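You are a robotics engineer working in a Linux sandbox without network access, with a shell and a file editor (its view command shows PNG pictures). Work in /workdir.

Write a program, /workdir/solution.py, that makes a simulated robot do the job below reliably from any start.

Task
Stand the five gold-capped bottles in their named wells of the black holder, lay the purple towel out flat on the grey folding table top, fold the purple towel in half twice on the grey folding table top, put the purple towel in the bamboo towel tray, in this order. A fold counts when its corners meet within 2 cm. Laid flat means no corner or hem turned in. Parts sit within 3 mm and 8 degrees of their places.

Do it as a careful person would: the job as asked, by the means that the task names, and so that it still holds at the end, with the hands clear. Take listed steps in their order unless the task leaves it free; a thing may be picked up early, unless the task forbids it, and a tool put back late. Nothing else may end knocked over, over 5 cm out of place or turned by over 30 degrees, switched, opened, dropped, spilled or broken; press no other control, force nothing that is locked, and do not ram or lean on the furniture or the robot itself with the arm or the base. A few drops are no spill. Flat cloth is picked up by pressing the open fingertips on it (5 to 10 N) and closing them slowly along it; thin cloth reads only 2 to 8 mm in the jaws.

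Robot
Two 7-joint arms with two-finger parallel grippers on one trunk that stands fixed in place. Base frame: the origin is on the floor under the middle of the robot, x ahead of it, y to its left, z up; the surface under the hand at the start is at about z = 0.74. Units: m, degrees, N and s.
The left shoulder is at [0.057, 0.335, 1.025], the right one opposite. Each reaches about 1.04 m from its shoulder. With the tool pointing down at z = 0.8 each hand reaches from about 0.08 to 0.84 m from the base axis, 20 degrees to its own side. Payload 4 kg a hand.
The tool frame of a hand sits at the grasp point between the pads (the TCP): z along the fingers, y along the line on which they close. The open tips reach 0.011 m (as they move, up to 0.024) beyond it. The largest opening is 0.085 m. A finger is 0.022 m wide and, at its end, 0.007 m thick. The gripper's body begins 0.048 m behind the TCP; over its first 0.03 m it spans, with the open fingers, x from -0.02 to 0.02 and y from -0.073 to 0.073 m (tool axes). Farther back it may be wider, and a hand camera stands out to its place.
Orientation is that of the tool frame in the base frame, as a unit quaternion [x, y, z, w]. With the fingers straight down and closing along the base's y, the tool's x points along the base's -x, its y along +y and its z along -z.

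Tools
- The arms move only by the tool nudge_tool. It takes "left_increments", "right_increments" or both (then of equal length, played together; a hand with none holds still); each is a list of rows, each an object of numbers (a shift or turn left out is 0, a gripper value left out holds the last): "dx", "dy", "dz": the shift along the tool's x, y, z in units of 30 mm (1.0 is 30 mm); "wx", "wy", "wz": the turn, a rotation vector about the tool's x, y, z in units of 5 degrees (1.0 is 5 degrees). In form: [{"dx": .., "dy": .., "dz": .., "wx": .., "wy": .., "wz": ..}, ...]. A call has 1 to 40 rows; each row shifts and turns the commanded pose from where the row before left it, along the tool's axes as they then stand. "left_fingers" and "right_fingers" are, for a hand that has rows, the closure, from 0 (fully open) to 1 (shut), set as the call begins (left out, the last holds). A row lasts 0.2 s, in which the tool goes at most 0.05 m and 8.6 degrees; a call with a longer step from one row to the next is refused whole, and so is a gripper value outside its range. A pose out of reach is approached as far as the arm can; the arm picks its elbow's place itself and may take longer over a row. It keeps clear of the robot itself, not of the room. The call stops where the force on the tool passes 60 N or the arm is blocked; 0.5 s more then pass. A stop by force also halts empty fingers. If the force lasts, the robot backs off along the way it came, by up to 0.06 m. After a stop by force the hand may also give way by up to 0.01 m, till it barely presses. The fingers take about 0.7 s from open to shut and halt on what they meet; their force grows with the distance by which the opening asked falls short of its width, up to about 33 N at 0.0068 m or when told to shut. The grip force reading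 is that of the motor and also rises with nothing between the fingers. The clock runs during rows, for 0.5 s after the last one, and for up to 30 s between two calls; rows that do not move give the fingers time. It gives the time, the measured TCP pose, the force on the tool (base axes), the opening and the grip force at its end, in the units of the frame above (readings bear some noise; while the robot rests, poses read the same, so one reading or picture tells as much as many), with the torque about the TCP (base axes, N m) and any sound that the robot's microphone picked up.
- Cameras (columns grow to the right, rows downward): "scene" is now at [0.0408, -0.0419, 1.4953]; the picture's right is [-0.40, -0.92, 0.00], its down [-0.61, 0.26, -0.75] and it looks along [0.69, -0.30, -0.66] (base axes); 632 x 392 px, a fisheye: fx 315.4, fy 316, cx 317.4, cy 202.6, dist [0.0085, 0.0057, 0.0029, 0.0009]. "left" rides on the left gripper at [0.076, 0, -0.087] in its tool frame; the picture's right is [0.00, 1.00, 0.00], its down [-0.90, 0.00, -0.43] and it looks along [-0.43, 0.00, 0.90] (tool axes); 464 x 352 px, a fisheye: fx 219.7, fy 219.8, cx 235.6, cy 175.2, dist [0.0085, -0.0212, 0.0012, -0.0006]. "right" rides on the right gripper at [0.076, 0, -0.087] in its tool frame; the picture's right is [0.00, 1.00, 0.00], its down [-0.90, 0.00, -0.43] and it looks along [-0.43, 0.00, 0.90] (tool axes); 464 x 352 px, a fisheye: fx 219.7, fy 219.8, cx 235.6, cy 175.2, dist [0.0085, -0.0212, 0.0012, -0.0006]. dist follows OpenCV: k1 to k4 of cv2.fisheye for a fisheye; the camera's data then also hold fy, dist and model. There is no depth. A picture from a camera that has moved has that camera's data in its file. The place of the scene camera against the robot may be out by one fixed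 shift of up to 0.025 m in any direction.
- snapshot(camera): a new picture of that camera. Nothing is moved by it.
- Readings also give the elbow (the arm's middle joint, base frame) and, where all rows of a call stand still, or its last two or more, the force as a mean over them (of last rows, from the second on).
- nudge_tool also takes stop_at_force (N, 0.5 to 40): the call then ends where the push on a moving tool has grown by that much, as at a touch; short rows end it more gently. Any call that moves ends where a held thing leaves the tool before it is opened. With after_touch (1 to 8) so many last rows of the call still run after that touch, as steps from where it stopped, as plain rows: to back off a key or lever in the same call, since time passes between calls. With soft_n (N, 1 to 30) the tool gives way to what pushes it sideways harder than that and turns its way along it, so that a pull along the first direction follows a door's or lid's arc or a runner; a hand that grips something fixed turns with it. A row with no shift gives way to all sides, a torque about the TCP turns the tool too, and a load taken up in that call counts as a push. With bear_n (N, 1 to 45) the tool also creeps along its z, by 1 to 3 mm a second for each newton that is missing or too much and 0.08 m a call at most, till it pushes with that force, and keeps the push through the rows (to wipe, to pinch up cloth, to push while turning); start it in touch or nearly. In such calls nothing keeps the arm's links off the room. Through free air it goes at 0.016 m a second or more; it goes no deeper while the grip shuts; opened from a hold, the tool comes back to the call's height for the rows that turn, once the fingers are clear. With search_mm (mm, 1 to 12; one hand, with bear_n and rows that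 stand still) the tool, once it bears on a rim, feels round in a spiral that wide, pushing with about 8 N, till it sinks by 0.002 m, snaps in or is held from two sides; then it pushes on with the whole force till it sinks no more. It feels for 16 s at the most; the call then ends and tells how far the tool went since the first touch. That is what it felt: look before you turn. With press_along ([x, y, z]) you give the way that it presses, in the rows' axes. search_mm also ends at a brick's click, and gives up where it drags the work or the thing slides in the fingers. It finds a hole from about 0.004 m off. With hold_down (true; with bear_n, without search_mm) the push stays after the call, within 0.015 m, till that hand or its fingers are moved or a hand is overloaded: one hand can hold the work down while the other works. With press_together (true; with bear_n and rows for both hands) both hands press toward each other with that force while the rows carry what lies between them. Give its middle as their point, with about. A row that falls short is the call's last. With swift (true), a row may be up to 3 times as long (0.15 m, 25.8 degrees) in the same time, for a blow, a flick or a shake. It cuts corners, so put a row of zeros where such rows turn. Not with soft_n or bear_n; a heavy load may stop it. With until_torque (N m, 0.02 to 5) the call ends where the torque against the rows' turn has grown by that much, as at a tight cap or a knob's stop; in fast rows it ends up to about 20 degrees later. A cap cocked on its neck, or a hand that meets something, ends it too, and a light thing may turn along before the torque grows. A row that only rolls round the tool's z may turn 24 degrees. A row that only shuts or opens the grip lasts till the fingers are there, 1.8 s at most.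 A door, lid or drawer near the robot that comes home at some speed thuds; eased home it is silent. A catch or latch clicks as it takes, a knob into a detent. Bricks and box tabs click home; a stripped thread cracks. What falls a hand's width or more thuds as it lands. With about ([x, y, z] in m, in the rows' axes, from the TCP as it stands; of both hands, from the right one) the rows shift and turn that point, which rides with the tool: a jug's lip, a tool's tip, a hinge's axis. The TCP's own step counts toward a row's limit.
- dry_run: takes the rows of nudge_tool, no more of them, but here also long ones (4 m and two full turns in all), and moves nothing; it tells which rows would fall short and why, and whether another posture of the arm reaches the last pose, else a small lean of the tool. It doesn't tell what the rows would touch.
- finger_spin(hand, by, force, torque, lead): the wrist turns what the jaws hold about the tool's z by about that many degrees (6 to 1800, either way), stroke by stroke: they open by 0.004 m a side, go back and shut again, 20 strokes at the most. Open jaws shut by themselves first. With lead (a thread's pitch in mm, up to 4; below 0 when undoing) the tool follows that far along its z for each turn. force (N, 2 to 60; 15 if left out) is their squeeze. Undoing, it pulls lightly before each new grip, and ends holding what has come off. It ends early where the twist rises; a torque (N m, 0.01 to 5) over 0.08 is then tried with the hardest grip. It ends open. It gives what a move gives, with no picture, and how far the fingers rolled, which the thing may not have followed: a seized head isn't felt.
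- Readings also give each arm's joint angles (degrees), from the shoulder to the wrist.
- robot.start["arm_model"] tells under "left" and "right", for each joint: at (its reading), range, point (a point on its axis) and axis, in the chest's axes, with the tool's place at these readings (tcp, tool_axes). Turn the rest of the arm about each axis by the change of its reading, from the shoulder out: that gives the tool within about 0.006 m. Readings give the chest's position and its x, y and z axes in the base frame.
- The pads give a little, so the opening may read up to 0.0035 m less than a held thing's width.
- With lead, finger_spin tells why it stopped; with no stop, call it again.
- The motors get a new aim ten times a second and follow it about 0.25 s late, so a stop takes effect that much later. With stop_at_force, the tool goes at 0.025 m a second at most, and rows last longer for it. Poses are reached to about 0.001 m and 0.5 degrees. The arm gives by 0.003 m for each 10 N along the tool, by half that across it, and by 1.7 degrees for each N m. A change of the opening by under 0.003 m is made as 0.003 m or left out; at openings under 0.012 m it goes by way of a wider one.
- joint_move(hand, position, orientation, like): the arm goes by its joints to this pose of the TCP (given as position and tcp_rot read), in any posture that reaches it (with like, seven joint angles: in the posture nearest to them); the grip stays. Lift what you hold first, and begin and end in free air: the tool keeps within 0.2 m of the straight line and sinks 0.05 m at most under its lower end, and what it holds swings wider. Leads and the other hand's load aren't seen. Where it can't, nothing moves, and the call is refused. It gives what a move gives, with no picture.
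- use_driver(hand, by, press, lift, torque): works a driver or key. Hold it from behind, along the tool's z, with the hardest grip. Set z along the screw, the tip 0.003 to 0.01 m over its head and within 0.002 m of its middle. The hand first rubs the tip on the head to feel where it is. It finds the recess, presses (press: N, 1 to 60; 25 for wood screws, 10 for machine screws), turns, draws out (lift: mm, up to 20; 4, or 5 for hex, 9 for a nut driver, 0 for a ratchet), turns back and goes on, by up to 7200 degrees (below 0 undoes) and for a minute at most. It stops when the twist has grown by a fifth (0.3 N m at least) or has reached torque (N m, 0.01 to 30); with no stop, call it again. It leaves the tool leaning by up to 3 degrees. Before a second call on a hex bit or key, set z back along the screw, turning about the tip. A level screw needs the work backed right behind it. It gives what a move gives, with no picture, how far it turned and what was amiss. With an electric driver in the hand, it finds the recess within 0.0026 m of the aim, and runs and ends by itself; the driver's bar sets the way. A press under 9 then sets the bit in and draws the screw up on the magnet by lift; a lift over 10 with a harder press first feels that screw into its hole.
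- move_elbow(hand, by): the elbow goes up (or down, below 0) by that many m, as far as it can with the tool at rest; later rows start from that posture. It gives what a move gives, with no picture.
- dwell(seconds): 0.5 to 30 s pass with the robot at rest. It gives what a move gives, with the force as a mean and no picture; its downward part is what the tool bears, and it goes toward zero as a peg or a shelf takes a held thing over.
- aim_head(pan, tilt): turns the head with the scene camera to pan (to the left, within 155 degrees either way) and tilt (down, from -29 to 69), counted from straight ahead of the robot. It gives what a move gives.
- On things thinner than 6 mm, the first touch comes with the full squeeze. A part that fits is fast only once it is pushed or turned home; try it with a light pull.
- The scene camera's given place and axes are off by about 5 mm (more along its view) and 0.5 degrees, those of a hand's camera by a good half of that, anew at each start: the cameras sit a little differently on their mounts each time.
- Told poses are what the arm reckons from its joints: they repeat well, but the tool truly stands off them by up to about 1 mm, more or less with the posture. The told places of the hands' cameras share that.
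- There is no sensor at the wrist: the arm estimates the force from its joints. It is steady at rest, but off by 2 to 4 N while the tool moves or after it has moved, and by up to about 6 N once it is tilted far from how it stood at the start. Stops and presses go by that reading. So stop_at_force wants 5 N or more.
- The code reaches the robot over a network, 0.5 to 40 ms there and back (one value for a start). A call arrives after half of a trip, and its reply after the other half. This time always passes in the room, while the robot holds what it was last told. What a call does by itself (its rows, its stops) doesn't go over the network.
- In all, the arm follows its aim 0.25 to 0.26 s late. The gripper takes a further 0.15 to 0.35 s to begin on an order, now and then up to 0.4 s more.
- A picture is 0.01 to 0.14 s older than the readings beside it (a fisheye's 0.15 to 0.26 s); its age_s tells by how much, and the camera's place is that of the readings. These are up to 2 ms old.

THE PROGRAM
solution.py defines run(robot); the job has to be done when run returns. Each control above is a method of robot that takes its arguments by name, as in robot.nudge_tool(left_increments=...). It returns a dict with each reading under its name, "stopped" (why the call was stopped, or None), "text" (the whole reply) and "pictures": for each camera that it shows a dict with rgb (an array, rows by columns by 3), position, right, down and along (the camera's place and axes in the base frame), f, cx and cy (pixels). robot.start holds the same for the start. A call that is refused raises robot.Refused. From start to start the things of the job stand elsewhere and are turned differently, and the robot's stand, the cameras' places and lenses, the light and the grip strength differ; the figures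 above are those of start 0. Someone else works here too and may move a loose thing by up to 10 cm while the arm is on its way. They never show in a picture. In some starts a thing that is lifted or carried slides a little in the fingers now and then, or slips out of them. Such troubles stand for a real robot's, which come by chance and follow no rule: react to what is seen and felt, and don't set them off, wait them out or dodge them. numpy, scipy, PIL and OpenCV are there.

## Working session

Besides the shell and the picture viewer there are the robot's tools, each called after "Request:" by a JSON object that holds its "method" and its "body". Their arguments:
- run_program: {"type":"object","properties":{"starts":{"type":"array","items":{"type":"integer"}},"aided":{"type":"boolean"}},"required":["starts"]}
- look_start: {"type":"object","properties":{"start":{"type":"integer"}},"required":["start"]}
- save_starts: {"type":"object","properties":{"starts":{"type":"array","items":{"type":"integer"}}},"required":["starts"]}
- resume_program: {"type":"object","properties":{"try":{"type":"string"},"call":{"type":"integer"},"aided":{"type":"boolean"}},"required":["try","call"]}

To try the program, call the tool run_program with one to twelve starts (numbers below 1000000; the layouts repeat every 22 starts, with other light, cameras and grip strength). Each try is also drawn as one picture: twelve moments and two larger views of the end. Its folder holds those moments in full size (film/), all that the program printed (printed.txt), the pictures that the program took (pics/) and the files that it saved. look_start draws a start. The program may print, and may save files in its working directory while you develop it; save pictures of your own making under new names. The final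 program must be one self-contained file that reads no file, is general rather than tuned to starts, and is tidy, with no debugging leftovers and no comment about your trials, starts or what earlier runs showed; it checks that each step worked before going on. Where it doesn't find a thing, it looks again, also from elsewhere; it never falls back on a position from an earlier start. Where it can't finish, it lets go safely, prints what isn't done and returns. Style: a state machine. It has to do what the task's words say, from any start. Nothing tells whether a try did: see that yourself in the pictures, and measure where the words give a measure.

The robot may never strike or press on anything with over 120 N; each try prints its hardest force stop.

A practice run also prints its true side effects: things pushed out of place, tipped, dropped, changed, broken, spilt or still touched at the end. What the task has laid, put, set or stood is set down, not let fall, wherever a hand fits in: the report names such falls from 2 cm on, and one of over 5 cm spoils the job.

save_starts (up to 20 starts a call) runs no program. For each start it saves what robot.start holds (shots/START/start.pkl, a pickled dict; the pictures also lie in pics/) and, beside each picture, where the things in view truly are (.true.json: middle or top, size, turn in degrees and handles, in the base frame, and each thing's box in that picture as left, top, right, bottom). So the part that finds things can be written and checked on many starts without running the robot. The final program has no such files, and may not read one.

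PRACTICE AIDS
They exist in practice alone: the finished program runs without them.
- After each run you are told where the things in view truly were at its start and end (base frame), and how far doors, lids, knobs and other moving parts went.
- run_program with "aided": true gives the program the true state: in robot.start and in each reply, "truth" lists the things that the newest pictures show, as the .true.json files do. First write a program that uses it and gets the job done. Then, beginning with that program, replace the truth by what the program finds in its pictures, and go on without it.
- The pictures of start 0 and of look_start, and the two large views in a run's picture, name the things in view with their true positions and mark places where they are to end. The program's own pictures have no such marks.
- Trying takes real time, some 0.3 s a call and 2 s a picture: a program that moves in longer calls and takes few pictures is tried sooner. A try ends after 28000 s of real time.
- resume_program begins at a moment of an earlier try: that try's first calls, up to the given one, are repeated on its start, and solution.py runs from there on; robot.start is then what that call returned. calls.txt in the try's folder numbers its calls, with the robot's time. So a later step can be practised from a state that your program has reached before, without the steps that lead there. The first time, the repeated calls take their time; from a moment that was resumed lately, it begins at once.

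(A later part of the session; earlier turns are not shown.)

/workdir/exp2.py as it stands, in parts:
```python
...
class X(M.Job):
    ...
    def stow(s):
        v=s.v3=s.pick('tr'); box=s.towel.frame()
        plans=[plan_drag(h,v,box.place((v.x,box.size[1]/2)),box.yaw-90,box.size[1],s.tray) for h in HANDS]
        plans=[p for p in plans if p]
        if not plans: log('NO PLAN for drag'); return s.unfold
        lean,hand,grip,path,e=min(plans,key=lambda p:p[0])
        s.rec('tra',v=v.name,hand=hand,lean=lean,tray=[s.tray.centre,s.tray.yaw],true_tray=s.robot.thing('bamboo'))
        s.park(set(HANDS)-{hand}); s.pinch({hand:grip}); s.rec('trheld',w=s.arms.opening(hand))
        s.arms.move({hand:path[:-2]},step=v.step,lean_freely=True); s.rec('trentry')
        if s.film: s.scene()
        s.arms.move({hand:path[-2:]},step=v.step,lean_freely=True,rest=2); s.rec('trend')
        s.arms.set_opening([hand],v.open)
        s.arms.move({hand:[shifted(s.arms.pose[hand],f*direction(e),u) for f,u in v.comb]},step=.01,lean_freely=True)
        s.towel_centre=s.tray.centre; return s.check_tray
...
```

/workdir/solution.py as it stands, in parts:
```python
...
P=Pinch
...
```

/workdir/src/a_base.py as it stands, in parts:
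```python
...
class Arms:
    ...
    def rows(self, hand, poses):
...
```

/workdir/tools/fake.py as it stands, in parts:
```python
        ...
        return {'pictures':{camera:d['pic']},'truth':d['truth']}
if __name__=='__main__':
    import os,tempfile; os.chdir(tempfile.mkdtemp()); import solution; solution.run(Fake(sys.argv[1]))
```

Request:
{"method": "run_program", "body": {"starts": [243,264,266,267,268,270,272,275,277,280,283,285], "aided": true}}

```text
start 243: the program ran to its end; ended at 507 s after 211 calls; force stops 0; side effects: none; picture: runs/029_start243/film.png
truly, at the start (base frame, m): green cuticle gel bottle middle [0.287, 0.285, 0.777], turned -86.0 degrees; blue primer bottle middle [0.49, 0.338, 0.777], turned -85.0 degrees; pink base coat bottle middle [0.445, 0.285, 0.777], turned -168.0 degrees; red color coat bottle middle [0.286, 0.363, 0.777], turned -22.0 degrees; white top coat bottle middle [0.358, 0.314, 0.777], turned -100.0 degrees; purple towel middle [0.679, -0.047, 0.761], its own corners [[0.786, 0.02, 0.748], [0.692, -0.059, 0.742], [0.728, -0.168, 0.748], [0.552, -0.027, 0.743]], 28% lying open; grey folding table top top [0.52, -0.22, 0.74], turned -90.0 degrees; towel tray top [0.38, 0.12, 0.745], turned -90.0 degrees; black bottle holder middle [0.57, 0.252, 0.751], turned -90.0 degrees; bamboo towel tray middle [0.38, 0.12, 0.751], turned -90.0 degrees
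truly, at the end (base frame, m): green cuticle gel bottle middle [0.287, 0.285, 0.777], turned -86.0 degrees; blue primer bottle middle [0.49, 0.338, 0.777], turned -85.0 degrees; pink base coat bottle middle [0.445, 0.285, 0.777], turned -168.0 degrees; red color coat bottle middle [0.286, 0.363, 0.777], turned -22.0 degrees; white top coat bottle middle [0.358, 0.314, 0.777], turned -100.0 degrees; purple towel middle [0.379, 0.111, 0.759], its own corners [[0.452, 0.021, 0.748], [0.443, 0.04, 0.754], [0.446, 0.035, 0.762], [0.452, 0.048, 0.773]], 26% lying open; grey folding table top top [0.52, -0.22, 0.74], turned -90.0 degrees; towel tray top [0.38, 0.12, 0.745], turned -90.0 degrees; folded yellow t-shirt middle [0.38, -0.695, 0.771], turned -89.0 degrees; folded yellow t-shirt middle [0.39, -0.691, 0.75], turned -91.0 degrees; black bottle holder middle [0.57, 0.252, 0.751], turned -90.0 degrees; small yellow t-shirt middle [0.642, -0.662, 0.77], its own corners (two of the hem, then the upper outer ends) [[0.607, -0.678, 0.748], [0.634, -0.68, 0.741], [0.699, -0.748, 0.741], [0.613, -0.562, 0.741]], the middle of its top edge [0.684, -0.637, 0.741], 21% lying open; bamboo towel tray middle [0.38, 0.12, 0.751], turned -90.0 degrees
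look_at_towel: a pose was out of reach
Not done: bottles in their wells; first fold; second fold; towel in the tray

start 264: the program ran to its end; ended at 490 s after 204 calls; force stops 0; side effects: none; picture: runs/029_start264/film.png
truly, at the start (base frame, m): green cuticle gel bottle middle [0.389, 0.255, 0.777], turned 135.0 degrees; blue primer bottle middle [0.462, 0.245, 0.777], turned -123.0 degrees; pink base coat bottle middle [0.586, 0.257, 0.777], turned -14.0 degrees; red color coat bottle middle [0.543, 0.318, 0.777], turned -161.0 degrees; white top coat bottle middle [0.536, 0.249, 0.777], turned 65.0 degrees; purple towel middle [0.775, -0.05, 0.759], its own corners [[0.893, 0.004, 0.744], [0.793, -0.062, 0.743], [0.802, -0.173, 0.743], [0.641, -0.014, 0.743]], 31% lying open; grey folding table top top [0.62, -0.27, 0.74], turned -90.0 degrees; towel tray top [0.48, 0.07, 0.745], turned -90.0 degrees; bamboo towel tray middle [0.48, 0.07, 0.751], turned -90.0 degrees; black bottle holder middle [0.67, 0.202, 0.751], turned -90.0 degrees
truly, at the end (base frame, m): green cuticle gel bottle middle [0.389, 0.255, 0.777], turned 135.0 degrees; blue primer bottle middle [0.462, 0.245, 0.777], turned -123.0 degrees; pink base coat bottle middle [0.586, 0.257, 0.777], turned -14.0 degrees; red color coat bottle middle [0.543, 0.318, 0.777], turned -161.0 degrees; white top coat bottle middle [0.536, 0.249, 0.777], turned 65.0 degrees; purple towel middle [0.472, 0.075, 0.758], its own corners [[0.545, 0.023, 0.753], [0.558, 0.003, 0.754], [0.553, 0.014, 0.766], [0.555, 0.03, 0.748]], 27% lying open; grey folding table top top [0.62, -0.27, 0.74], turned -90.0 degrees; towel tray top [0.48, 0.07, 0.745], turned -90.0 degrees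; folded yellow t-shirt middle [0.48, -0.744, 0.771], turned -89.0 degrees; folded yellow t-shirt middle [0.49, -0.74, 0.75], turned -91.0 degrees; bamboo towel tray middle [0.48, 0.07, 0.751], turned -90.0 degrees; black bottle holder middle [0.67, 0.202, 0.751], turned -90.0 degrees
unfold: the fingers caught no cloth
shake_out: no corner of the towel is within reach
Not done: bottles in their wells; first fold; second fold; towel in the tray

start 266: the program ran to its end; ended at 488 s after 314 calls; force stops 0; side effects: none; picture: runs/029_start266/film.png
truly, at the start (base frame, m): green cuticle gel bottle middle [0.444, 0.417, 0.777], turned 50.0 degrees; blue primer bottle middle [0.428, 0.356, 0.777], turned 104.0 degrees; pink base coat bottle middle [0.358, 0.328, 0.777], turned -95.0 degrees; red color coat bottle middle [0.375, 0.407, 0.777], turned -25.0 degrees; white top coat bottle middle [0.307, 0.425, 0.777], turned 13.0 degrees; purple towel middle [0.7, -0.017, 0.759], its own corners [[0.806, 0.061, 0.746], [0.721, -0.025, 0.742], [0.761, -0.131, 0.748], [0.558, -0.013, 0.743]], 31% lying open; grey folding table top top [0.57, -0.17, 0.74], turned -90.0 degrees; towel tray top [0.43, 0.17, 0.745], turned -90.0 degrees; black bottle holder middle [0.62, 0.302, 0.751], turned -90.0 degrees; bamboo towel tray middle [0.43, 0.17, 0.751], turned -90.0 degrees
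truly, at the end (base frame, m): green cuticle gel bottle middle [0.444, 0.417, 0.777], turned 50.0 degrees; blue primer bottle middle [0.428, 0.356, 0.777], turned 104.0 degrees; pink base coat bottle middle [0.358, 0.328, 0.777], turned -95.0 degrees; red color coat bottle middle [0.375, 0.407, 0.777], turned -25.0 degrees; white top coat bottle middle [0.307, 0.425, 0.777], turned 13.0 degrees; purple towel middle [0.419, 0.183, 0.758], its own corners [[0.493, 0.108, 0.764], [0.492, 0.121, 0.749], [0.49, 0.124, 0.754], [0.49, 0.098, 0.753]], 27% lying open; grey folding table top top [0.57, -0.17, 0.74], turned -90.0 degrees; towel tray top [0.43, 0.17, 0.745], turned -90.0 degrees; folded yellow t-shirt middle [0.43, -0.645, 0.771], turned -89.0 degrees; folded yellow t-shirt middle [0.44, -0.64, 0.75], turned -91.0 degrees; bamboo towel tray middle [0.43, 0.17, 0.751], turned -90.0 degrees; black bottle holder middle [0.62, 0.302, 0.751], turned -90.0 degrees; small yellow t-shirt middle [0.692, -0.612, 0.77], its own corners (two of the hem, then the upper outer ends) [[0.657, -0.628, 0.748], [0.685, -0.63, 0.741], [0.749, -0.697, 0.741], [0.664, -0.512, 0.741]], the middle of its top edge [0.734, -0.586, 0.741], 21% lying open
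 towel is within reach
shake_out: no corner of the towel is within reach
shake_out: no corner of the towel is within reach
shake_out: no corner of the towel is within reach
shake_out: no corner of the towel is within reach
shake_out: no corner of the towel is within reach
shake_out: no corner of the towel is within reach
shake_out: no corner of the towel is within reach
shake_out: no corner of the towel is within reach
shake_out: no corner of the towel is within reach
shake_out: no corner of the towel is within reach
shake_out: no corner of the towel is within reach
shake_out: no corner of the towel is within reach
shake_out: no corner of the towel is within reach
shake_out: no corner of the towel is within reach
shake_out: no corner of the towel is within reach
shake_out: no corner of the towel is within reach
shake_out: no corner of the towel is within reach
shake_out: no corner of the towel is within reach
shake_out: no corner of the towel is within reach
shake_out: no corner of the towel is within reach
shake_out: no corner of the towel is within reach
shake_out: no corner of the towel is within reach
shake_out: no corner of the towel is within reach
shake_out: no corner of the towel is within reach
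shake_out: no corner of the towel is within reach
shake_out: no corner of the towel is within reach
shake_out: no corner of the towel is within reach
shake_out: no corner of the towel is within reach
shake_out: no corner of the towel is within reach
shake_out: no corner of the towel is within reach
shake_out: no corner of the towel is within reach
shake_out: no corner of the towel is within reach
shake_out: no corner of the towel is within reach
shake_out: no corner of the towel is within reach
shake_out: no corner of the towel is within reach
shake_out: no corner of the towel is within reach
shake_out: no corner of the towel is within reach
shake_out: no corner of the towel is within reach
shake_out: no corner of the towel is within reach
shake_out: no corner of the towel is within reach
shake_out: no corner of the towel is within reach
shake_out: no corner of the towel is within reach
shake_out: no corner of the towel is within reach
shake_out: no corner of the towel is within reach
shake_out: no corner of the towel is within reach
shake_out: no corner of the towel is within reach
shake_out: no corner of the towel is within reach
shake_out: no corner of the towel is within reach
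Not done: bottles in their wells; first fold; second fold; towel in the tray

start 267: the program ran to its end; ended at 496 s after 206 calls; force stops 0; side effects: none; picture: runs/029_start267/film.png
truly, at the start (base frame, m): green cuticle gel bottle middle [0.373, 0.314, 0.777], turned 148.0 degrees; blue primer bottle middle [0.365, 0.381, 0.777], turned 65.0 degrees; pink base coat bottle middle [0.278, 0.293, 0.777], turned 41.0 degrees; red color coat bottle middle [0.449, 0.365, 0.777], turned -127.0 degrees; white top coat bottle middle [0.44, 0.301, 0.777], turned 90.0 degrees; purple towel middle [0.679, -0.016, 0.759], its own corners [[0.794, 0.041, 0.746], [0.696, -0.035, 0.742], [0.686, -0.174, 0.743], [0.546, -0.016, 0.743]], 34% lying open; grey folding table top top [0.52, -0.22, 0.74], turned -90.0 degrees; towel tray top [0.38, 0.12, 0.745], turned -90.0 degrees; black bottle holder middle [0.57, 0.252, 0.751], turned -90.0 degrees; bamboo towel tray middle [0.38, 0.12, 0.751], turned -90.0 degrees
truly, at the end (base frame, m): green cuticle gel bottle middle [0.373, 0.314, 0.777], turned 148.0 degrees; blue primer bottle middle [0.365, 0.381, 0.777], turned 65.0 degrees; pink base coat bottle middle [0.278, 0.293, 0.777], turned 41.0 degrees; red color coat bottle middle [0.449, 0.365, 0.777], turned -127.0 degrees; white top coat bottle middle [0.44, 0.301, 0.777], turned 90.0 degrees; purple towel middle [0.452, -0.263, 0.746], its own corners [[0.53, -0.436, 0.744], [0.512, -0.405, 0.743], [0.492, -0.092, 0.746], [0.545, -0.119, 0.743]], 56% lying open; grey folding table top top [0.52, -0.22, 0.74], turned -90.0 degrees; towel tray top [0.38, 0.12, 0.745], turned -90.0 degrees; folded yellow t-shirt middle [0.38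, -0.695, 0.771], turned -89.0 degrees; folded yellow t-shirt middle [0.39, -0.691, 0.75], turned -91.0 degrees; black bottle holder middle [0.57, 0.252, 0.751], turned -90.0 degrees; small yellow t-shirt middle [0.642, -0.662, 0.77], its own corners (two of the hem, then the upper outer ends) [[0.607, -0.678, 0.748], [0.634, -0.68, 0.741], [0.699, -0.748, 0.741], [0.613, -0.562, 0.741]], the middle of its top edge [0.684, -0.637, 0.741], 21% lying open; bamboo towel tray middle [0.38, 0.12, 0.751], turned -90.0 degrees
spread: the fingers caught no cloth
Not done: bottles in their wells; first fold; second fold; towel in the tray

start 268: the program ran to its end; ended at 518 s after 206 calls; force stops 0; side effects: none; picture: runs/029_start268/film.png
truly, at the start (base frame, m): green cuticle gel bottle middle [0.469, 0.18, 0.777], turned 165.0 degrees; blue primer bottle middle [0.385, 0.221, 0.777], turned -1.0 degrees; pink base coat bottle middle [0.506, 0.267, 0.777], turned -178.0 degrees; red color coat bottle middle [0.566, 0.267, 0.777], turned 49.0 degrees; white top coat bottle middle [0.551, 0.196, 0.777], turned -145.0 degrees; purple towel middle [0.76, -0.097, 0.76], its own corners [[0.876, -0.038, 0.745], [0.775, -0.109, 0.743], [0.799, -0.173, 0.766], [0.63, -0.083, 0.743]], 29% lying open; grey folding table top top [0.62, -0.32, 0.74], turned -90.0 degrees; towel tray top [0.48, 0.02, 0.745], turned -90.0 degrees; black bottle holder middle [0.67, 0.152, 0.751], turned -90.0 degrees; bamboo towel tray middle [0.48, 0.02, 0.751], turned -90.0 degrees
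truly, at the end (base frame, m): green cuticle gel bottle middle [0.469, 0.18, 0.777], turned 165.0 degrees; blue primer bottle middle [0.385, 0.221, 0.777], turned -1.0 degrees; pink base coat bottle middle [0.506, 0.267, 0.777], turned -178.0 degrees; red color coat bottle middle [0.566, 0.267, 0.777], turned 49.0 degrees; white top coat bottle middle [0.551, 0.196, 0.777], turned -145.0 degrees; purple towel middle [0.481, 0.017, 0.759], its own corners [[0.562, -0.065, 0.748], [0.553, -0.05, 0.753], [0.56, -0.051, 0.76], [0.558, -0.041, 0.772]], 25% lying open; grey folding table top top [0.62, -0.32, 0.74], turned -90.0 degrees; towel tray top [0.48, 0.02, 0.745], turned -90.0 degrees; folded yellow t-shirt middle [0.48, -0.795, 0.771], turned -89.0 degrees; folded yellow t-shirt middle [0.49, -0.791, 0.75], turned -91.0 degrees; bamboo towel tray middle [0.48, 0.02, 0.751], turned -90.0 degrees; black bottle holder middle [0.67, 0.152, 0.751], turned -90.0 degrees
Not done: bottles in their wells; first fold; second fold; towel in the tray

start 270: the program ran to its end; ended at 596 s after 245 calls; force stops 0; side effects: none; picture: runs/029_start270/film.png
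truly, at the start (base frame, m): green cuticle gel bottle middle [0.501, 0.392, 0.777], turned 85.0 degrees; blue primer bottle middle [0.442, 0.353, 0.777], turned 115.0 degrees; pink base coat bottle middle [0.452, 0.428, 0.777], turned -172.0 degrees; red color coat bottle middle [0.55, 0.334, 0.777], turned -152.0 degrees; white top coat bottle middle [0.377, 0.363, 0.777], turned -134.0 degrees; purple towel middle [0.776, 0.05, 0.76], its own corners [[0.86, 0.148, 0.748], [0.791, 0.048, 0.742], [0.867, -0.005, 0.764], [0.642, 0.022, 0.743]], 29% lying open; grey folding table top top [0.62, -0.17, 0.74], turned -90.0 degrees; towel tray top [0.48, 0.17, 0.745], turned -90.0 degrees; black bottle holder middle [0.67, 0.302, 0.751], turned -90.0 degrees; bamboo towel tray middle [0.48, 0.17, 0.751], turned -90.0 degrees
truly, at the end (base frame, m): green cuticle gel bottle middle [0.501, 0.392, 0.777], turned 85.0 degrees; blue primer bottle middle [0.442, 0.353, 0.777], turned 115.0 degrees; pink base coat bottle middle [0.452, 0.428, 0.777], turned -172.0 degrees; red color coat bottle middle [0.55, 0.334, 0.777], turned -152.0 degrees; white top coat bottle middle [0.377, 0.363, 0.777], turned -134.0 degrees; purple towel middle [0.482, 0.172, 0.758], its own corners [[0.554, 0.106, 0.753], [0.56, 0.11, 0.75], [0.562, 0.097, 0.766], [0.552, 0.091, 0.748]], 26% lying open; grey folding table top top [0.62, -0.17, 0.74], turned -90.0 degrees; towel tray top [0.48, 0.17, 0.745], turned -90.0 degrees; folded yellow t-shirt middle [0.48, -0.644, 0.771], turned -89.0 degrees; folded yellow t-shirt middle [0.49, -0.64, 0.75], turned -91.0 degrees; bamboo towel tray middle [0.48, 0.17, 0.751], turned -90.0 degrees; black bottle holder middle [0.67, 0.302, 0.751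], turned -90.0 degrees
Not done: bottles in their wells; first fold; second fold; towel in the tray

start 272: the program ran to its end; ended at 557 s after 226 calls; force stops 0; side effects: none; picture: runs/029_start272/film.png
truly, at the start (base frame, m): green cuticle gel bottle middle [0.461, 0.298, 0.777], turned -49.0 degrees; blue primer bottle middle [0.373, 0.231, 0.777], turned -39.0 degrees; pink base coat bottle middle [0.546, 0.307, 0.777], turned -18.0 degrees; red color coat bottle middle [0.452, 0.234, 0.777], turned -117.0 degrees; white top coat bottle middle [0.319, 0.306, 0.777], turned -133.0 degrees; purple towel middle [0.707, -0.044, 0.759], its own corners [[0.806, 0.033, 0.744], [0.726, -0.051, 0.743], [0.777, -0.14, 0.743], [0.556, -0.037, 0.743]], 32% lying open; grey folding table top top [0.57, -0.27, 0.74], turned -90.0 degrees; towel tray top [0.43, 0.07, 0.745], turned -90.0 degrees; bamboo towel tray middle [0.43, 0.07, 0.751], turned -90.0 degrees; black bottle holder middle [0.62, 0.202, 0.751], turned -90.0 degrees
truly, at the end (base frame, m): green cuticle gel bottle middle [0.461, 0.298, 0.777], turned -49.0 degrees; blue primer bottle middle [0.373, 0.231, 0.777], turned -39.0 degrees; pink base coat bottle middle [0.546, 0.307, 0.777], turned -18.0 degrees; red color coat bottle middle [0.452, 0.234, 0.777], turned -117.0 degrees; white top coat bottle middle [0.319, 0.306, 0.777], turned -133.0 degrees; purple towel middle [0.427, 0.065, 0.758], its own corners [[0.505, -0.012, 0.748], [0.495, -0.015, 0.753], [0.499, -0.013, 0.763], [0.506, 0.002, 0.766]], 27% lying open; grey folding table top top [0.57, -0.27, 0.74], turned -90.0 degrees; towel tray top [0.43, 0.07, 0.745], turned -90.0 degrees; folded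 yellow t-shirt middle [0.43, -0.745, 0.771], turned -89.0 degrees; folded yellow t-shirt middle [0.44, -0.74, 0.75], turned -91.0 degrees; bamboo towel tray middle [0.43, 0.07, 0.751], turned -90.0 degrees; black bottle holder middle [0.62, 0.202, 0.751], turned -90.0 degrees; small yellow t-shirt middle [0.692, -0.712, 0.77], its own corners (two of the hem, then the upper outer ends) [[0.657, -0.728, 0.748], [0.685, -0.73, 0.741], [0.749, -0.797, 0.741], [0.664, -0.612, 0.741]], the middle of its top edge [0.734, -0.686, 0.741], 21% lying open
Not done: bottles in their wells; first fold; second fold; towel in the tray

start 275: the program ran to its end; ended at 485 s after 304 calls; force stops 0; side effects: none; picture: runs/029_start275/film.png
truly, at the start (base frame, m): green cuticle gel bottle middle [0.638, 0.438, 0.777], turned -35.0 degrees; blue primer bottle middle [0.577, 0.437, 0.777], turned -30.0 degrees; pink base coat bottle middle [0.527, 0.513, 0.777], turned 73.0 degrees; red color coat bottle middle [0.619, 0.492, 0.777], turned -13.0 degrees; white top coat bottle middle [0.42, 0.476, 0.777], turned 69.0 degrees; purple towel middle [0.813, 0.123, 0.761], its own corners [[0.918, 0.199, 0.746], [0.829, 0.113, 0.742], [0.855, 0.014, 0.743], [0.689, 0.131, 0.743]], 28% lying open; grey folding table top top [0.67, -0.07, 0.74], turned -90.0 degrees; towel tray top [0.53, 0.27, 0.745], turned -90.0 degrees; bamboo towel tray middle [0.53, 0.27, 0.751], turned -90.0 degrees; black bottle holder middle [0.72, 0.402, 0.751], turned -90.0 degrees
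truly, at the end (base frame, m): green cuticle gel bottle middle [0.638, 0.438, 0.777], turned -35.0 degrees; blue primer bottle middle [0.577, 0.437, 0.777], turned -30.0 degrees; pink base coat bottle middle [0.527, 0.513, 0.777], turned 73.0 degrees; red color coat bottle middle [0.619, 0.492, 0.777], turned -13.0 degrees; white top coat bottle middle [0.42, 0.476, 0.777], turned 69.0 degrees; purple towel middle [0.532, 0.259, 0.758], its own corners [[0.603, 0.204, 0.766], [0.612, 0.197, 0.75], [0.611, 0.193, 0.756], [0.606, 0.188, 0.759]], 26% lying open; grey folding table top top [0.67, -0.07, 0.74], turned -90.0 degrees; towel tray top [0.53, 0.27, 0.745], turned -90.0 degrees; folded yellow t-shirt middle [0.53, -0.545, 0.771], turned -89.0 degrees; folded yellow t-shirt middle [0.54, -0.541, 0.75], turned -91.0 degrees; bamboo towel tray middle [0.53, 0.27, 0.751], turned -90.0 degrees
 towel is within reach
shake_out: no corner of the towel is within reach
shake_out: no corner of the towel is within reach
shake_out: no corner of the towel is within reach
shake_out: no corner of the towel is within reach
shake_out: no corner of the towel is within reach
shake_out: no corner of the towel is within reach
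shake_out: no corner of the towel is within reach
shake_out: no corner of the towel is within reach
shake_out: no corner of the towel is within reach
shake_out: no corner of the towel is within reach
shake_out: no corner of the towel is within reach
shake_out: no corner of the towel is within reach
shake_out: no corner of the towel is within reach
shake_out: no corner of the towel is within reach
shake_out: no corner of the towel is within reach
shake_out: no corner of the towel is within reach
shake_out: no corner of the towel is within reach
shake_out: no corner of the towel is within reach
shake_out: no corner of the towel is within reach
shake_out: no corner of the towel is within reach
shake_out: no corner of the towel is within reach
shake_out: no corner of the towel is within reach
shake_out: no corner of the towel is within reach
shake_out: no corner of the towel is within reach
shake_out: no corner of the towel is within reach
shake_out: no corner of the towel is within reach
shake_out: no corner of the towel is within reach
shake_out: no corner of the towel is within reach
shake_out: no corner of the towel is within reach
shake_out: no corner of the towel is within reach
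shake_out: no corner of the towel is within reach
shake_out: no corner of the towel is within reach
shake_out: no corner of the towel is within reach
shake_out: no corner of the towel is within reach
shake_out: no corner of the towel is within reach
shake_out: no corner of the towel is within reach
shake_out: no corner of the towel is within reach
shake_out: no corner of the towel is within reach
shake_out: no corner of the towel is within reach
shake_out: no corner of the towel is within reach
shake_out: no corner of the towel is within reach
shake_out: no corner of the towel is within reach
shake_out: no corner of the towel is within reach
shake_out: no corner of the towel is within reach
shake_out: no corner of the towel is within reach
shake_out: no corner of the towel is within reach
shake_out: no corner of the towel is within reach
shake_out: no corner of the towel is within reach
Not done: bottles in their wells; first fold; second fold; towel in the tray

start 277: the program ran to its end; ended at 513 s after 208 calls; force stops 0; side effects: none; picture: runs/029_start277/film.png
truly, at the start (base frame, m): green cuticle gel bottle middle [0.451, 0.361, 0.777], turned -4.0 degrees; blue primer bottle middle [0.527, 0.39, 0.777], turned 149.0 degrees; pink base coat bottle middle [0.405, 0.356, 0.777], turned -7.0 degrees; red color coat bottle middle [0.616, 0.398, 0.777], turned 85.0 degrees; white top coat bottle middle [0.593, 0.33, 0.777], turned -82.0 degrees; purple towel middle [0.8, 0.008, 0.759], its own corners [[0.909, 0.073, 0.746], [0.815, -0.004, 0.743], [0.789, -0.147, 0.743], [0.669, 0.023, 0.743]], 32% lying open; grey folding table top top [0.67, -0.17, 0.74], turned -90.0 degrees; towel tray top [0.53, 0.17, 0.745], turned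 -90.0 degrees; black bottle holder middle [0.72, 0.302, 0.751], turned -90.0 degrees; bamboo towel tray middle [0.53, 0.17, 0.751], turned -90.0 degrees
truly, at the end (base frame, m): green cuticle gel bottle middle [0.451, 0.361, 0.777], turned -4.0 degrees; blue primer bottle middle [0.527, 0.39, 0.777], turned 149.0 degrees; pink base coat bottle middle [0.405, 0.356, 0.777], turned -7.0 degrees; red color coat bottle middle [0.616, 0.398, 0.777], turned 85.0 degrees; white top coat bottle middle [0.593, 0.33, 0.777], turned -82.0 degrees; purple towel middle [0.513, -0.191, 0.752], its own corners [[0.439, -0.064, 0.765], [0.423, -0.353, 0.755], [0.528, -0.268, 0.743], [0.408, -0.081, 0.758]], 50% lying open; grey folding table top top [0.67, -0.17, 0.74], turned -90.0 degrees; towel tray top [0.53, 0.17, 0.745], turned -90.0 degrees; folded yellow t-shirt middle [0.53, -0.645, 0.771], turned -89.0 degrees; folded yellow t-shirt middle [0.54, -0.641, 0.75], turned -91.0 degrees; bamboo towel tray middle [0.53, 0.17, 0.751], turned -90.0 degrees
spread: the fingers caught no cloth
Not done: bottles in their wells; first fold; second fold; towel in the tray

start 280: the program ran to its end; ended at 517 s after 202 calls; force stops 0; side effects: none; picture: runs/029_start280/film.png
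truly, at the start (base frame, m): green cuticle gel bottle middle [0.467, 0.422, 0.777], turned 27.0 degrees; blue primer bottle middle [0.518, 0.439, 0.777], turned 85.0 degrees; pink base coat bottle middle [0.411, 0.436, 0.777], turned 114.0 degrees; red color coat bottle middle [0.349, 0.38, 0.777], turned 23.0 degrees; white top coat bottle middle [0.339, 0.438, 0.777], turned -54.0 degrees; purple towel middle [0.73, 0.045, 0.761], its own corners [[0.825, 0.129, 0.745], [0.748, 0.031, 0.743], [0.787, 0.001, 0.743], [0.6, 0.031, 0.743]], 28% lying open; grey folding table top top [0.57, -0.12, 0.74], turned -90.0 degrees; towel tray top [0.43, 0.22, 0.745], turned -90.0 degrees; black bottle holder middle [0.62, 0.352, 0.751], turned -90.0 degrees; bamboo towel tray middle [0.43, 0.22, 0.751], turned -90.0 degrees
truly, at the end (base frame, m): green cuticle gel bottle middle [0.467, 0.422, 0.777], turned 27.0 degrees; blue primer bottle middle [0.518, 0.439, 0.777], turned 85.0 degrees; pink base coat bottle middle [0.411, 0.436, 0.777], turned 114.0 degrees; red color coat bottle middle [0.349, 0.38, 0.777], turned 23.0 degrees; white top coat bottle middle [0.339, 0.438, 0.777], turned -54.0 degrees; purple towel middle [0.526, -0.189, 0.75], its own corners [[0.444, -0.238, 0.743], [0.461, -0.294, 0.743], [0.505, -0.035, 0.764], [0.531, -0.007, 0.756]], 42% lying open; grey folding table top top [0.57, -0.12, 0.74], turned -90.0 degrees; towel tray top [0.43, 0.22, 0.745], turned -90.0 degrees; folded yellow t-shirt middle [0.43, -0.595, 0.771], turned -89.0 degrees; folded yellow t-shirt middle [0.44, -0.59, 0.75], turned -91.0 degrees; bamboo towel tray middle [0.43, 0.22, 0.751], turned -90.0 degrees; black bottle holder middle [0.62, 0.352, 0.751], turned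 -90.0 degrees; small yellow t-shirt middle [0.692, -0.562, 0.77], its own corners (two of the hem, then the upper outer ends) [[0.657, -0.578, 0.748], [0.685, -0.58, 0.741], [0.749, -0.647, 0.741], [0.664, -0.462, 0.741]], the middle of its top edge [0.734, -0.536, 0.741], 21% lying open
Not done: bottles in their wells; first fold; second fold; towel in the tray

start 283: the program ran to its end; ended at 198 s after 209 calls; force stops 0; side effects: manicure towel is still touched; picture: runs/029_start283/film.png
truly, at the start (base frame, m): green cuticle gel bottle middle [0.419, 0.366, 0.777], turned 121.0 degrees; blue primer bottle middle [0.471, 0.305, 0.777], turned -43.0 degrees; pink base coat bottle middle [0.405, 0.297, 0.777], turned -22.0 degrees; red color coat bottle middle [0.481, 0.392, 0.777], turned 167.0 degrees; white top coat bottle middle [0.588, 0.349, 0.777], turned -57.0 degrees; purple towel middle [0.772, -0.085, 0.759], its own corners [[0.877, -0.016, 0.745], [0.791, -0.094, 0.742], [0.837, -0.18, 0.743], [0.63, -0.08, 0.743]], 30% lying open; grey folding table top top [0.62, -0.22, 0.74], turned -90.0 degrees; towel tray top [0.48, 0.12, 0.745], turned -90.0 degrees; bamboo towel tray middle [0.48, 0.12, 0.751], turned -90.0 degrees; black bottle holder middle [0.67, 0.252, 0.751], turned -90.0 degrees
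truly, at the end (base frame, m): green cuticle gel bottle middle [0.419, 0.366, 0.777], turned 121.0 degrees; blue primer bottle middle [0.471, 0.305, 0.777], turned -43.0 degrees; pink base coat bottle middle [0.405, 0.297, 0.777], turned -22.0 degrees; red color coat bottle middle [0.481, 0.392, 0.777], turned 167.0 degrees; white top coat bottle middle [0.588, 0.349, 0.777], turned -57.0 degrees; purple towel middle [0.773, -0.086, 0.759], its own corners [[0.877, -0.016, 0.745], [0.791, -0.094, 0.742], [0.832, -0.175, 0.743], [0.639, -0.085, 0.743]], 30% lying open; grey folding table top top [0.62, -0.22, 0.74], turned -90.0 degrees; towel tray top [0.48, 0.12, 0.745], turned -90.0 degrees; bamboo towel tray middle [0.48, 0.12, 0.751], turned -90.0 degrees; black bottle holder middle [0.67, 0.252, 0.751], turned -90.0 degrees; black bottle pump middle [1.052, -0.571, 0.816], turned 0.0 degrees
spread: the fingers caught no cloth
recover: a pose was out of reach
recover: a pose was out of reach
recover: a pose was out of reach
recover: a pose was out of reach
recover: a pose was out of reach
recover: a pose was out of reach
recover: a pose was out of reach
recover: a pose was out of reach
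recover: a pose was out of reach
recover: a pose was out of reach
recover: a pose was out of reach
recover: a pose was out of reach
recover: a pose was out of reach
recover: a pose was out of reach
recover: a pose was out of reach
recover: a pose was out of reach
recover: a pose was out of reach
recover: a pose was out of reach
recover: a pose was out of reach
recover: a pose was out of reach
recover: a pose was out of reach
recover: a pose was out of reach
recover: a pose was out of reach
recover: a pose was out of reach
recover: a pose was out of reach
recover: a pose was out of reach
recover: a pose was out of reach
recover: a pose was out of reach
recover: a pose was out of reach
recover: a pose was out of reach
recover: a pose was out of reach
recover: a pose was out of reach
recover: a pose was out of reach
recover: a pose was out of reach
recover: a pose was out of reach
recover: a pose was out of reach
recover: a pose was out of reach
recover: a pose was out of reach
recover: a pose was out of reach
recover: a pose was out of reach
recover: a pose was out of reach
recover: a pose was out of reach
recover: a pose was out of reach
recover: a pose was out of reach
recover: a pose was out of reach
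recover: a pose was out of reach
recover: a pose was out of reach
recover: a pose was out of reach
recover: a pose was out of reach
recover: a pose was out of reach
recover: a pose was out of reach
recover: a pose was out of reach
recover: a pose was out of reach
recover: a pose was out of reach
recover: a pose was out of reach
recover: a pose was out of reach
recover: a pose was out of reach
recover: a pose was out of reach
recover: a pose was out of reach
recover: a pose was out of reach
Could not take the hands aside: a pose was out of reach
Not done: bottles in their wells; towel laid flat; first fold; second fold; towel in the tray

start 285: the simulator could not run this start; take another
```

```bash
cd /workdir && cat > tools/rc.py <<'E'
"""rc.py runglob kind: tables from rec.jsonl"""
import sys,glob,json,numpy as np,itertools
def recs(pat):
    for d in sorted(sum([glob.glob(f'/workdir/runs/{p}*') for p in pat.split(',')],[])):
        try: R=[json.loads(l) for l in open(d+'/rec.jsonl')]
        except FileNotFoundError: continue
        for r in R:
            r['dir']=d; r['T']=np.array(r['T'])*1000
            if r.get('order'): r['P']=r['T'][r['order']]
        yield d,R
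def f(a): return str(np.round(a).astype(int).tolist()).replace(' ','')
def worst(P): return max(np.hypot(*(a-b)[:2]) for a,b in itertools.combinations(P,2))
def rot(v,deg): c,s=np.cos(np.radians(deg)),np.sin(np.radians(deg)); v=np.array(v)[...,:2]; return np.stack([c*v[...,0]+s*v[...,1],-s*v[...,0]+c*v[...,1]],-1)
def cycles(pat):
    for d,R in recs(pat):
        c=None
        for r in R:
            if r['kind']=='f1a':
                if c: yield c
                c={}
            if c is not None and r['kind'] not in c: c[r['kind']]=r
        if c: yield c
if __name__=='__main__':
    kind=sys.argv[2]; rows=[]
    for c in cycles(sys.argv[1]):
        if kind=='f1' and 'f1' in c:
            a,h,o,e=c['f1a'],c['f1held'],c['f1open'],c['f1']; y=a['ahead']; P=e['P']; R=lambda v: f(rot(v,y))
            rows.append(f"{e['v']:9s} {e['start']}/{e['n']:<3d} B-A {R(P[1]-P[0]):9s} C-D {R(P[2]-P[3]):9s} z {f(P[:,2]-740):13s} moved {R((P-a['P'])[[0,3]]):18s} held {R(h['P'][[1,2]]-P[[0,3]])} open {R(o['P'][[1,2]]-P[[0,3]])} z{f(o['P'][1:3,2]-740)} w {f(np.array(h['w'])*1e3)} box {f(np.array(e['box'][2])*1e3)}")
        if kind=='f2' and 'f2' in c:
            a,h,e=c['f2a'],c['f2held'],c['f2']; y=a['yaw']; P=e['P']; Q=a['P']; R=lambda v: f(rot(v,y))
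            rows.append(f"{e['v']:7s} {e['start']}/{e['n']:<3d} before B-A {R(Q[1]-Q[0]):9s} C-D {R(Q[2]-Q[3]):9s} after A-D {R(P[0]-P[3]):9s} B-A {R(P[1]-P[0]):9s} C-D {R(P[2]-P[3]):9s} B-C {R(P[1]-P[2]):9s} z {f(P[:,2]-740):13s} worst {worst(P):.0f} w {h['w']*1e3:.0f} lean {a['lean']} box {f(np.array(e['box'][2])*1e3)}")
        if kind=='tr' and 'tr' in c:
            a,e=c['tra'],c['tr']; y0=c['f2']['box'][1]; y1=e['box'][1]; rel=lambda r,y: rot(r['P'][:3]-r['P'][3],y); b=rel(a,y0)
            tt=np.array(e['true_tray'].get('middle'))[:2]; t0=np.array(a['true_tray'].get('middle'))[:2]
            rows.append(f"{e['v']:7s} {e['start']}/{e['n']:<3d} {a['hand'][0]}{a['lean']:<2d} w{c['trheld']['w']*1e3:.0f} worst {worst(a['P']):.0f}>{worst(c['trentry']['P']):.0f}>{worst(c['trend']['P']):.0f}>{worst(e['P']):.0f} before {f(b):28s} change {f(rel(e,y1)-b):26s} z {f(e['P'][:,2]-745):13s} off {f((np.array(e['box'][0])-tt)*1e3)} yaw {y1:.0f} size {f(np.array(c['f2']['box'][2])*1e3)}>{f(np.array(e['box'][2])*1e3)} tray {f((tt-t0)*1e3)}")
    print('\n'.join(sorted(rows)))
E
for k in f1 f2 tr; do python tools/rc.py 029 $k; echo; done
```

```text
drag      243/174 B-A [-12,-8]  C-D [-8,-7]   z [3,15,16,3]   moved [[14,-10],[4,-3]]  held [[-43,-18],[-35,12]] open [[-45,-14],[-25,10]] z[34,36] w [3,4] box [156,321]
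drag      264/69  B-A [4,-15]   C-D [-18,-10] z [3,9,21,3]    moved [[-15,-1],[13,2]]  held [[-28,-20],[-37,9]] open [[-18,-19],[-34,12]] z[16,35] w [4,4] box [158,329]
drag      270/208 B-A [-9,-19]  C-D [-7,-9]   z [3,23,12,11]  moved [[0,-1],[1,-1]]    held [[-33,-29],[-30,7]] open [[-29,-36],[-22,4]] z[32,38] w [4,3] box [157,325]
drag      272/189 B-A [-2,-10]  C-D [-11,-7]  z [8,10,11,3]   moved [[0,0],[2,0]]      held [[-31,-27],[-32,7]] open [[-23,-23],[-23,5]] z[42,35] w [4,4] box [157,325]
drag      275/50  B-A [-5,-12]  C-D [-5,-7]   z [3,25,19,8]   moved [[0,0],[3,-1]]     held [[-31,-26],[-26,8]] open [[-23,-31],[-15,6]] z[37,35] w [4,4] box [156,322]
flatcomb  243/73  B-A [15,-17]  C-D [-5,-9]   z [9,9,19,7]    moved [[6,-2],[2,-1]]    held [[-40,-23],[-31,10]] open [[-25,-25],[-26,11]] z[42,42] w [4,4] box [156,327]
flatcomb  268/169 B-A [7,-14]   C-D [-8,-6]   z [3,13,9,3]    moved [[-9,1],[6,1]]     held [[-24,-25],[-37,7]] open [[-11,-26],[-25,8]] z[38,39] w [4,3] box [156,327]
flatcomb  270/105 B-A [13,-10]  C-D [-3,-7]   z [3,8,7,3]     moved [[-2,-2],[3,1]]    held [[-29,-24],[-36,4]] open [[-24,-16],[-24,5]] z[34,43] w [3,2] box [157,323]
flatcomb  272/106 B-A [10,-8]   C-D [1,-2]    z [4,13,17,8]   moved [[-2,-2],[-2,-2]]  held [[-34,-20],[-25,11]] open [[-28,-13],[-12,11]] z[39,32] w [5,4] box [155,325]
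flatcomb  285/144 B-A [7,-16]   C-D [-3,-11]  z [7,19,10,7]   moved [[-2,-1],[2,-1]]   held [[-29,-28],[-32,6]] open [[-19,-30],[-22,5]] z[37,40] w [3,4] box [153,324]
high      264/152 B-A [9,-16]   C-D [-11,-8]  z [3,9,8,3]     moved [[-5,2],[1,0]]     held [[-37,-26],[-40,8]] open [[9,-16],[-11,-8]] z[9,8] w [3,4] box [157,327]
high      266/50  B-A [0,-11]   C-D [-2,-7]   z [3,17,16,5]   moved [[-2,0],[1,0]]     held [[-40,-28],[-44,7]] open [[0,-11],[-2,-7]] z[17,16] w [4,5] box [157,322]
high      277/50  B-A [32,-54]  C-D [-48,-16] z [3,17,30,14]  moved [[-9,-1],[1,0]]    held [[-34,-30],[-40,5]] open [[32,-54],[-48,-16]] z[17,30] w [4,3] box [141,327]
side75    267/169 B-A [62,-40]  C-D [25,-30]  z [8,4,8,3]     moved [[-18,0],[7,-1]]   held [[-5,-28],[-19,17]] open [[4,-25],[-21,24]] z[24,24] w [4,4] box [164,326]
side75    268/68  B-A [3,-4]    C-D [-8,0]    z [3,15,18,3]   moved [[-8,-6],[10,-2]]  held [[-28,-26],[-25,20]] open [[-11,-13],[-22,11]] z[32,31] w [3,4] box [156,321]
side75    280/151 B-A [33,-16]  C-D [0,-3]    z [4,12,9,3]    moved [[-5,2],[4,4]]     held [[-12,-39],[-16,13]] open [[-28,-25],[-11,8]] z[33,32] w [4,2] box [156,325]
small     267/68  B-A [3,-13]   C-D [-8,-13]  z [8,13,14,10]  moved [[-7,-1],[4,-1]]   held [[-15,-18],[-26,1]] open [[-1,-20],[-18,-1]] z[27,33] w [3,3] box [158,326]
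small     277/118 B-A [-8,-14]  C-D [-6,-7]   z [3,20,14,8]   moved [[0,0],[1,0]]      held [[-24,-25],[-21,-1]] open [[-14,-23],[-12,-3]] z[27,25] w [3,2] box [158,324]
small     280/68  B-A [13,-11]  C-D [-9,-5]   z [10,8,21,4]   moved [[-8,2],[-1,1]]    held [[-11,-23],[-22,3]] open [[1,-27],[-12,0]] z[32,23] w [3,3] box [157,324]

base    243/88  before B-A [16,-16]  C-D [-4,-9]   after A-D [-24,-30] B-A [20,-3]   C-D [-1,-11]  B-C [-2,-21]  z [16,8,9,3]    worst 38 w 7 lean 0 box [158,169]
base    268/83  before B-A [3,-4]    C-D [-8,0]    after A-D [-9,-20]  B-A [2,-8]    C-D [-2,-2]   B-C [-5,-26]  z [24,9,10,3]   worst 29 w 12 lean 0 box [160,173]
base    277/133 before B-A [-8,-14]  C-D [-6,-7]   after A-D [-6,-22]  B-A [-7,-2]   C-D [-6,-7]   B-C [-7,-17]  z [19,3,9,6]    worst 27 w 7 lean 0 box [166,167]
base2   264/167 before B-A [9,-17]   C-D [-12,-8]  after A-D [-12,-32] B-A [7,-4]    C-D [-11,-8]  B-C [6,-28]   z [16,5,8,3]    worst 36 w 6 lean 0 box [161,176]
base2   266/65  before B-A [0,-11]   C-D [-2,-7]   after A-D [-3,-25]  B-A [0,-7]    C-D [-1,-8]   B-C [-2,-24]  z [20,7,9,3]    worst 32 w 10 lean 0 box [162,173]
base2   270/223 before B-A [-9,-19]  C-D [-7,-9]   after A-D [-5,-29]  B-A [-5,0]    C-D [-7,-8]   B-C [-3,-21]  z [20,3,8,6]    worst 31 w 6 lean 0 box [163,172]
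base2   272/121 before B-A [10,-8]   C-D [1,-2]    after A-D [-10,-6]  B-A [13,-10]  C-D [1,-3]    B-C [3,-14]   z [21,14,9,4]   worst 17 w 7 lean 0 box [161,167]
base2   280/166 before B-A [34,-13]  C-D [0,-3]    after A-D [-28,-19] B-A [30,-7]   C-D [0,-3]    B-C [1,-23]   z [24,7,8,3]    worst 34 w 12 lean 0 box [168,168]
drag    243/189 before B-A [-12,-8]  C-D [-8,-7]   after A-D [-1,-4]   B-A [-4,-12]  C-D [-8,-7]   B-C [3,-9]    z [27,14,5,3]   worst 17 w 7 lean 0 box [163,168]
drag    264/84  before B-A [4,-15]   C-D [-18,-10] after A-D [-23,-8]  B-A [8,-8]    C-D [-15,-15] B-C [0,-1]    z [25,18,12,3]  worst 24 w 7 lean 0 box [157,171]
drag    268/184 before B-A [7,-14]   C-D [-8,-6]   after A-D [-9,-5]   B-A [6,-9]    C-D [-9,-7]   B-C [6,-7]    z [26,14,6,3]   worst 14 w 7 lean 0 box [161,172]
drag    270/120 before B-A [13,-10]  C-D [-3,-7]   after A-D [-16,-2]  B-A [19,-9]   C-D [-3,-7]   B-C [5,-4]    z [25,12,7,3]   worst 21 w 6 lean 0 box [160,167]
drag    280/83  before B-A [13,-11]  C-D [-9,-4]   after A-D [-13,-3]  B-A [8,-11]   C-D [-6,-8]   B-C [0,-5]    z [22,17,11,4]  worst 14 w 7 lean 0 box [156,167]
drag2   267/83  before B-A [3,-13]   C-D [-8,-13]  after A-D [-5,-5]   B-A [2,-6]    C-D [-9,-13]  B-C [6,2]     z [22,15,10,8]  worst 16 w 7 lean 0 box [162,168]
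drag2   272/204 before B-A [-2,-10]  C-D [-11,-7]  after A-D [-4,6]    B-A [-6,-15]  C-D [-11,-8]  B-C [2,-1]    z [21,16,6,3]   worst 16 w 7 lean 0 box [162,167]
drag2   275/65  before B-A [-5,-13]  C-D [-5,-8]   after A-D [-6,-6]   B-A [-3,-13]  C-D [-3,-9]   B-C [-6,-10]  z [22,12,11,5]  worst 21 w 8 lean -6 box [160,166]
drag2   285/159 before B-A [7,-16]   C-D [-3,-11]  after A-D [-14,-3]  B-A [14,-10]  C-D [-3,-10]  B-C [3,-3]    z [22,10,6,5]   worst 17 w 7 lean 0 box [158,173]

Traceback (most recent call last):
  File "/workdir/tools/rc.py", line 34, in <module>
    tt=np.array(e['true_tray'].get('middle'))[:2]; t0=np.array(a['true_tray'].get('middle'))[:2]
       ~~~~~~~~~~~~~~~~~~~~~~~~~~~~~~~~~~~~~~^^^^
IndexError: too many indices for array: array is 0-dimensional, but 1 were indexed
```

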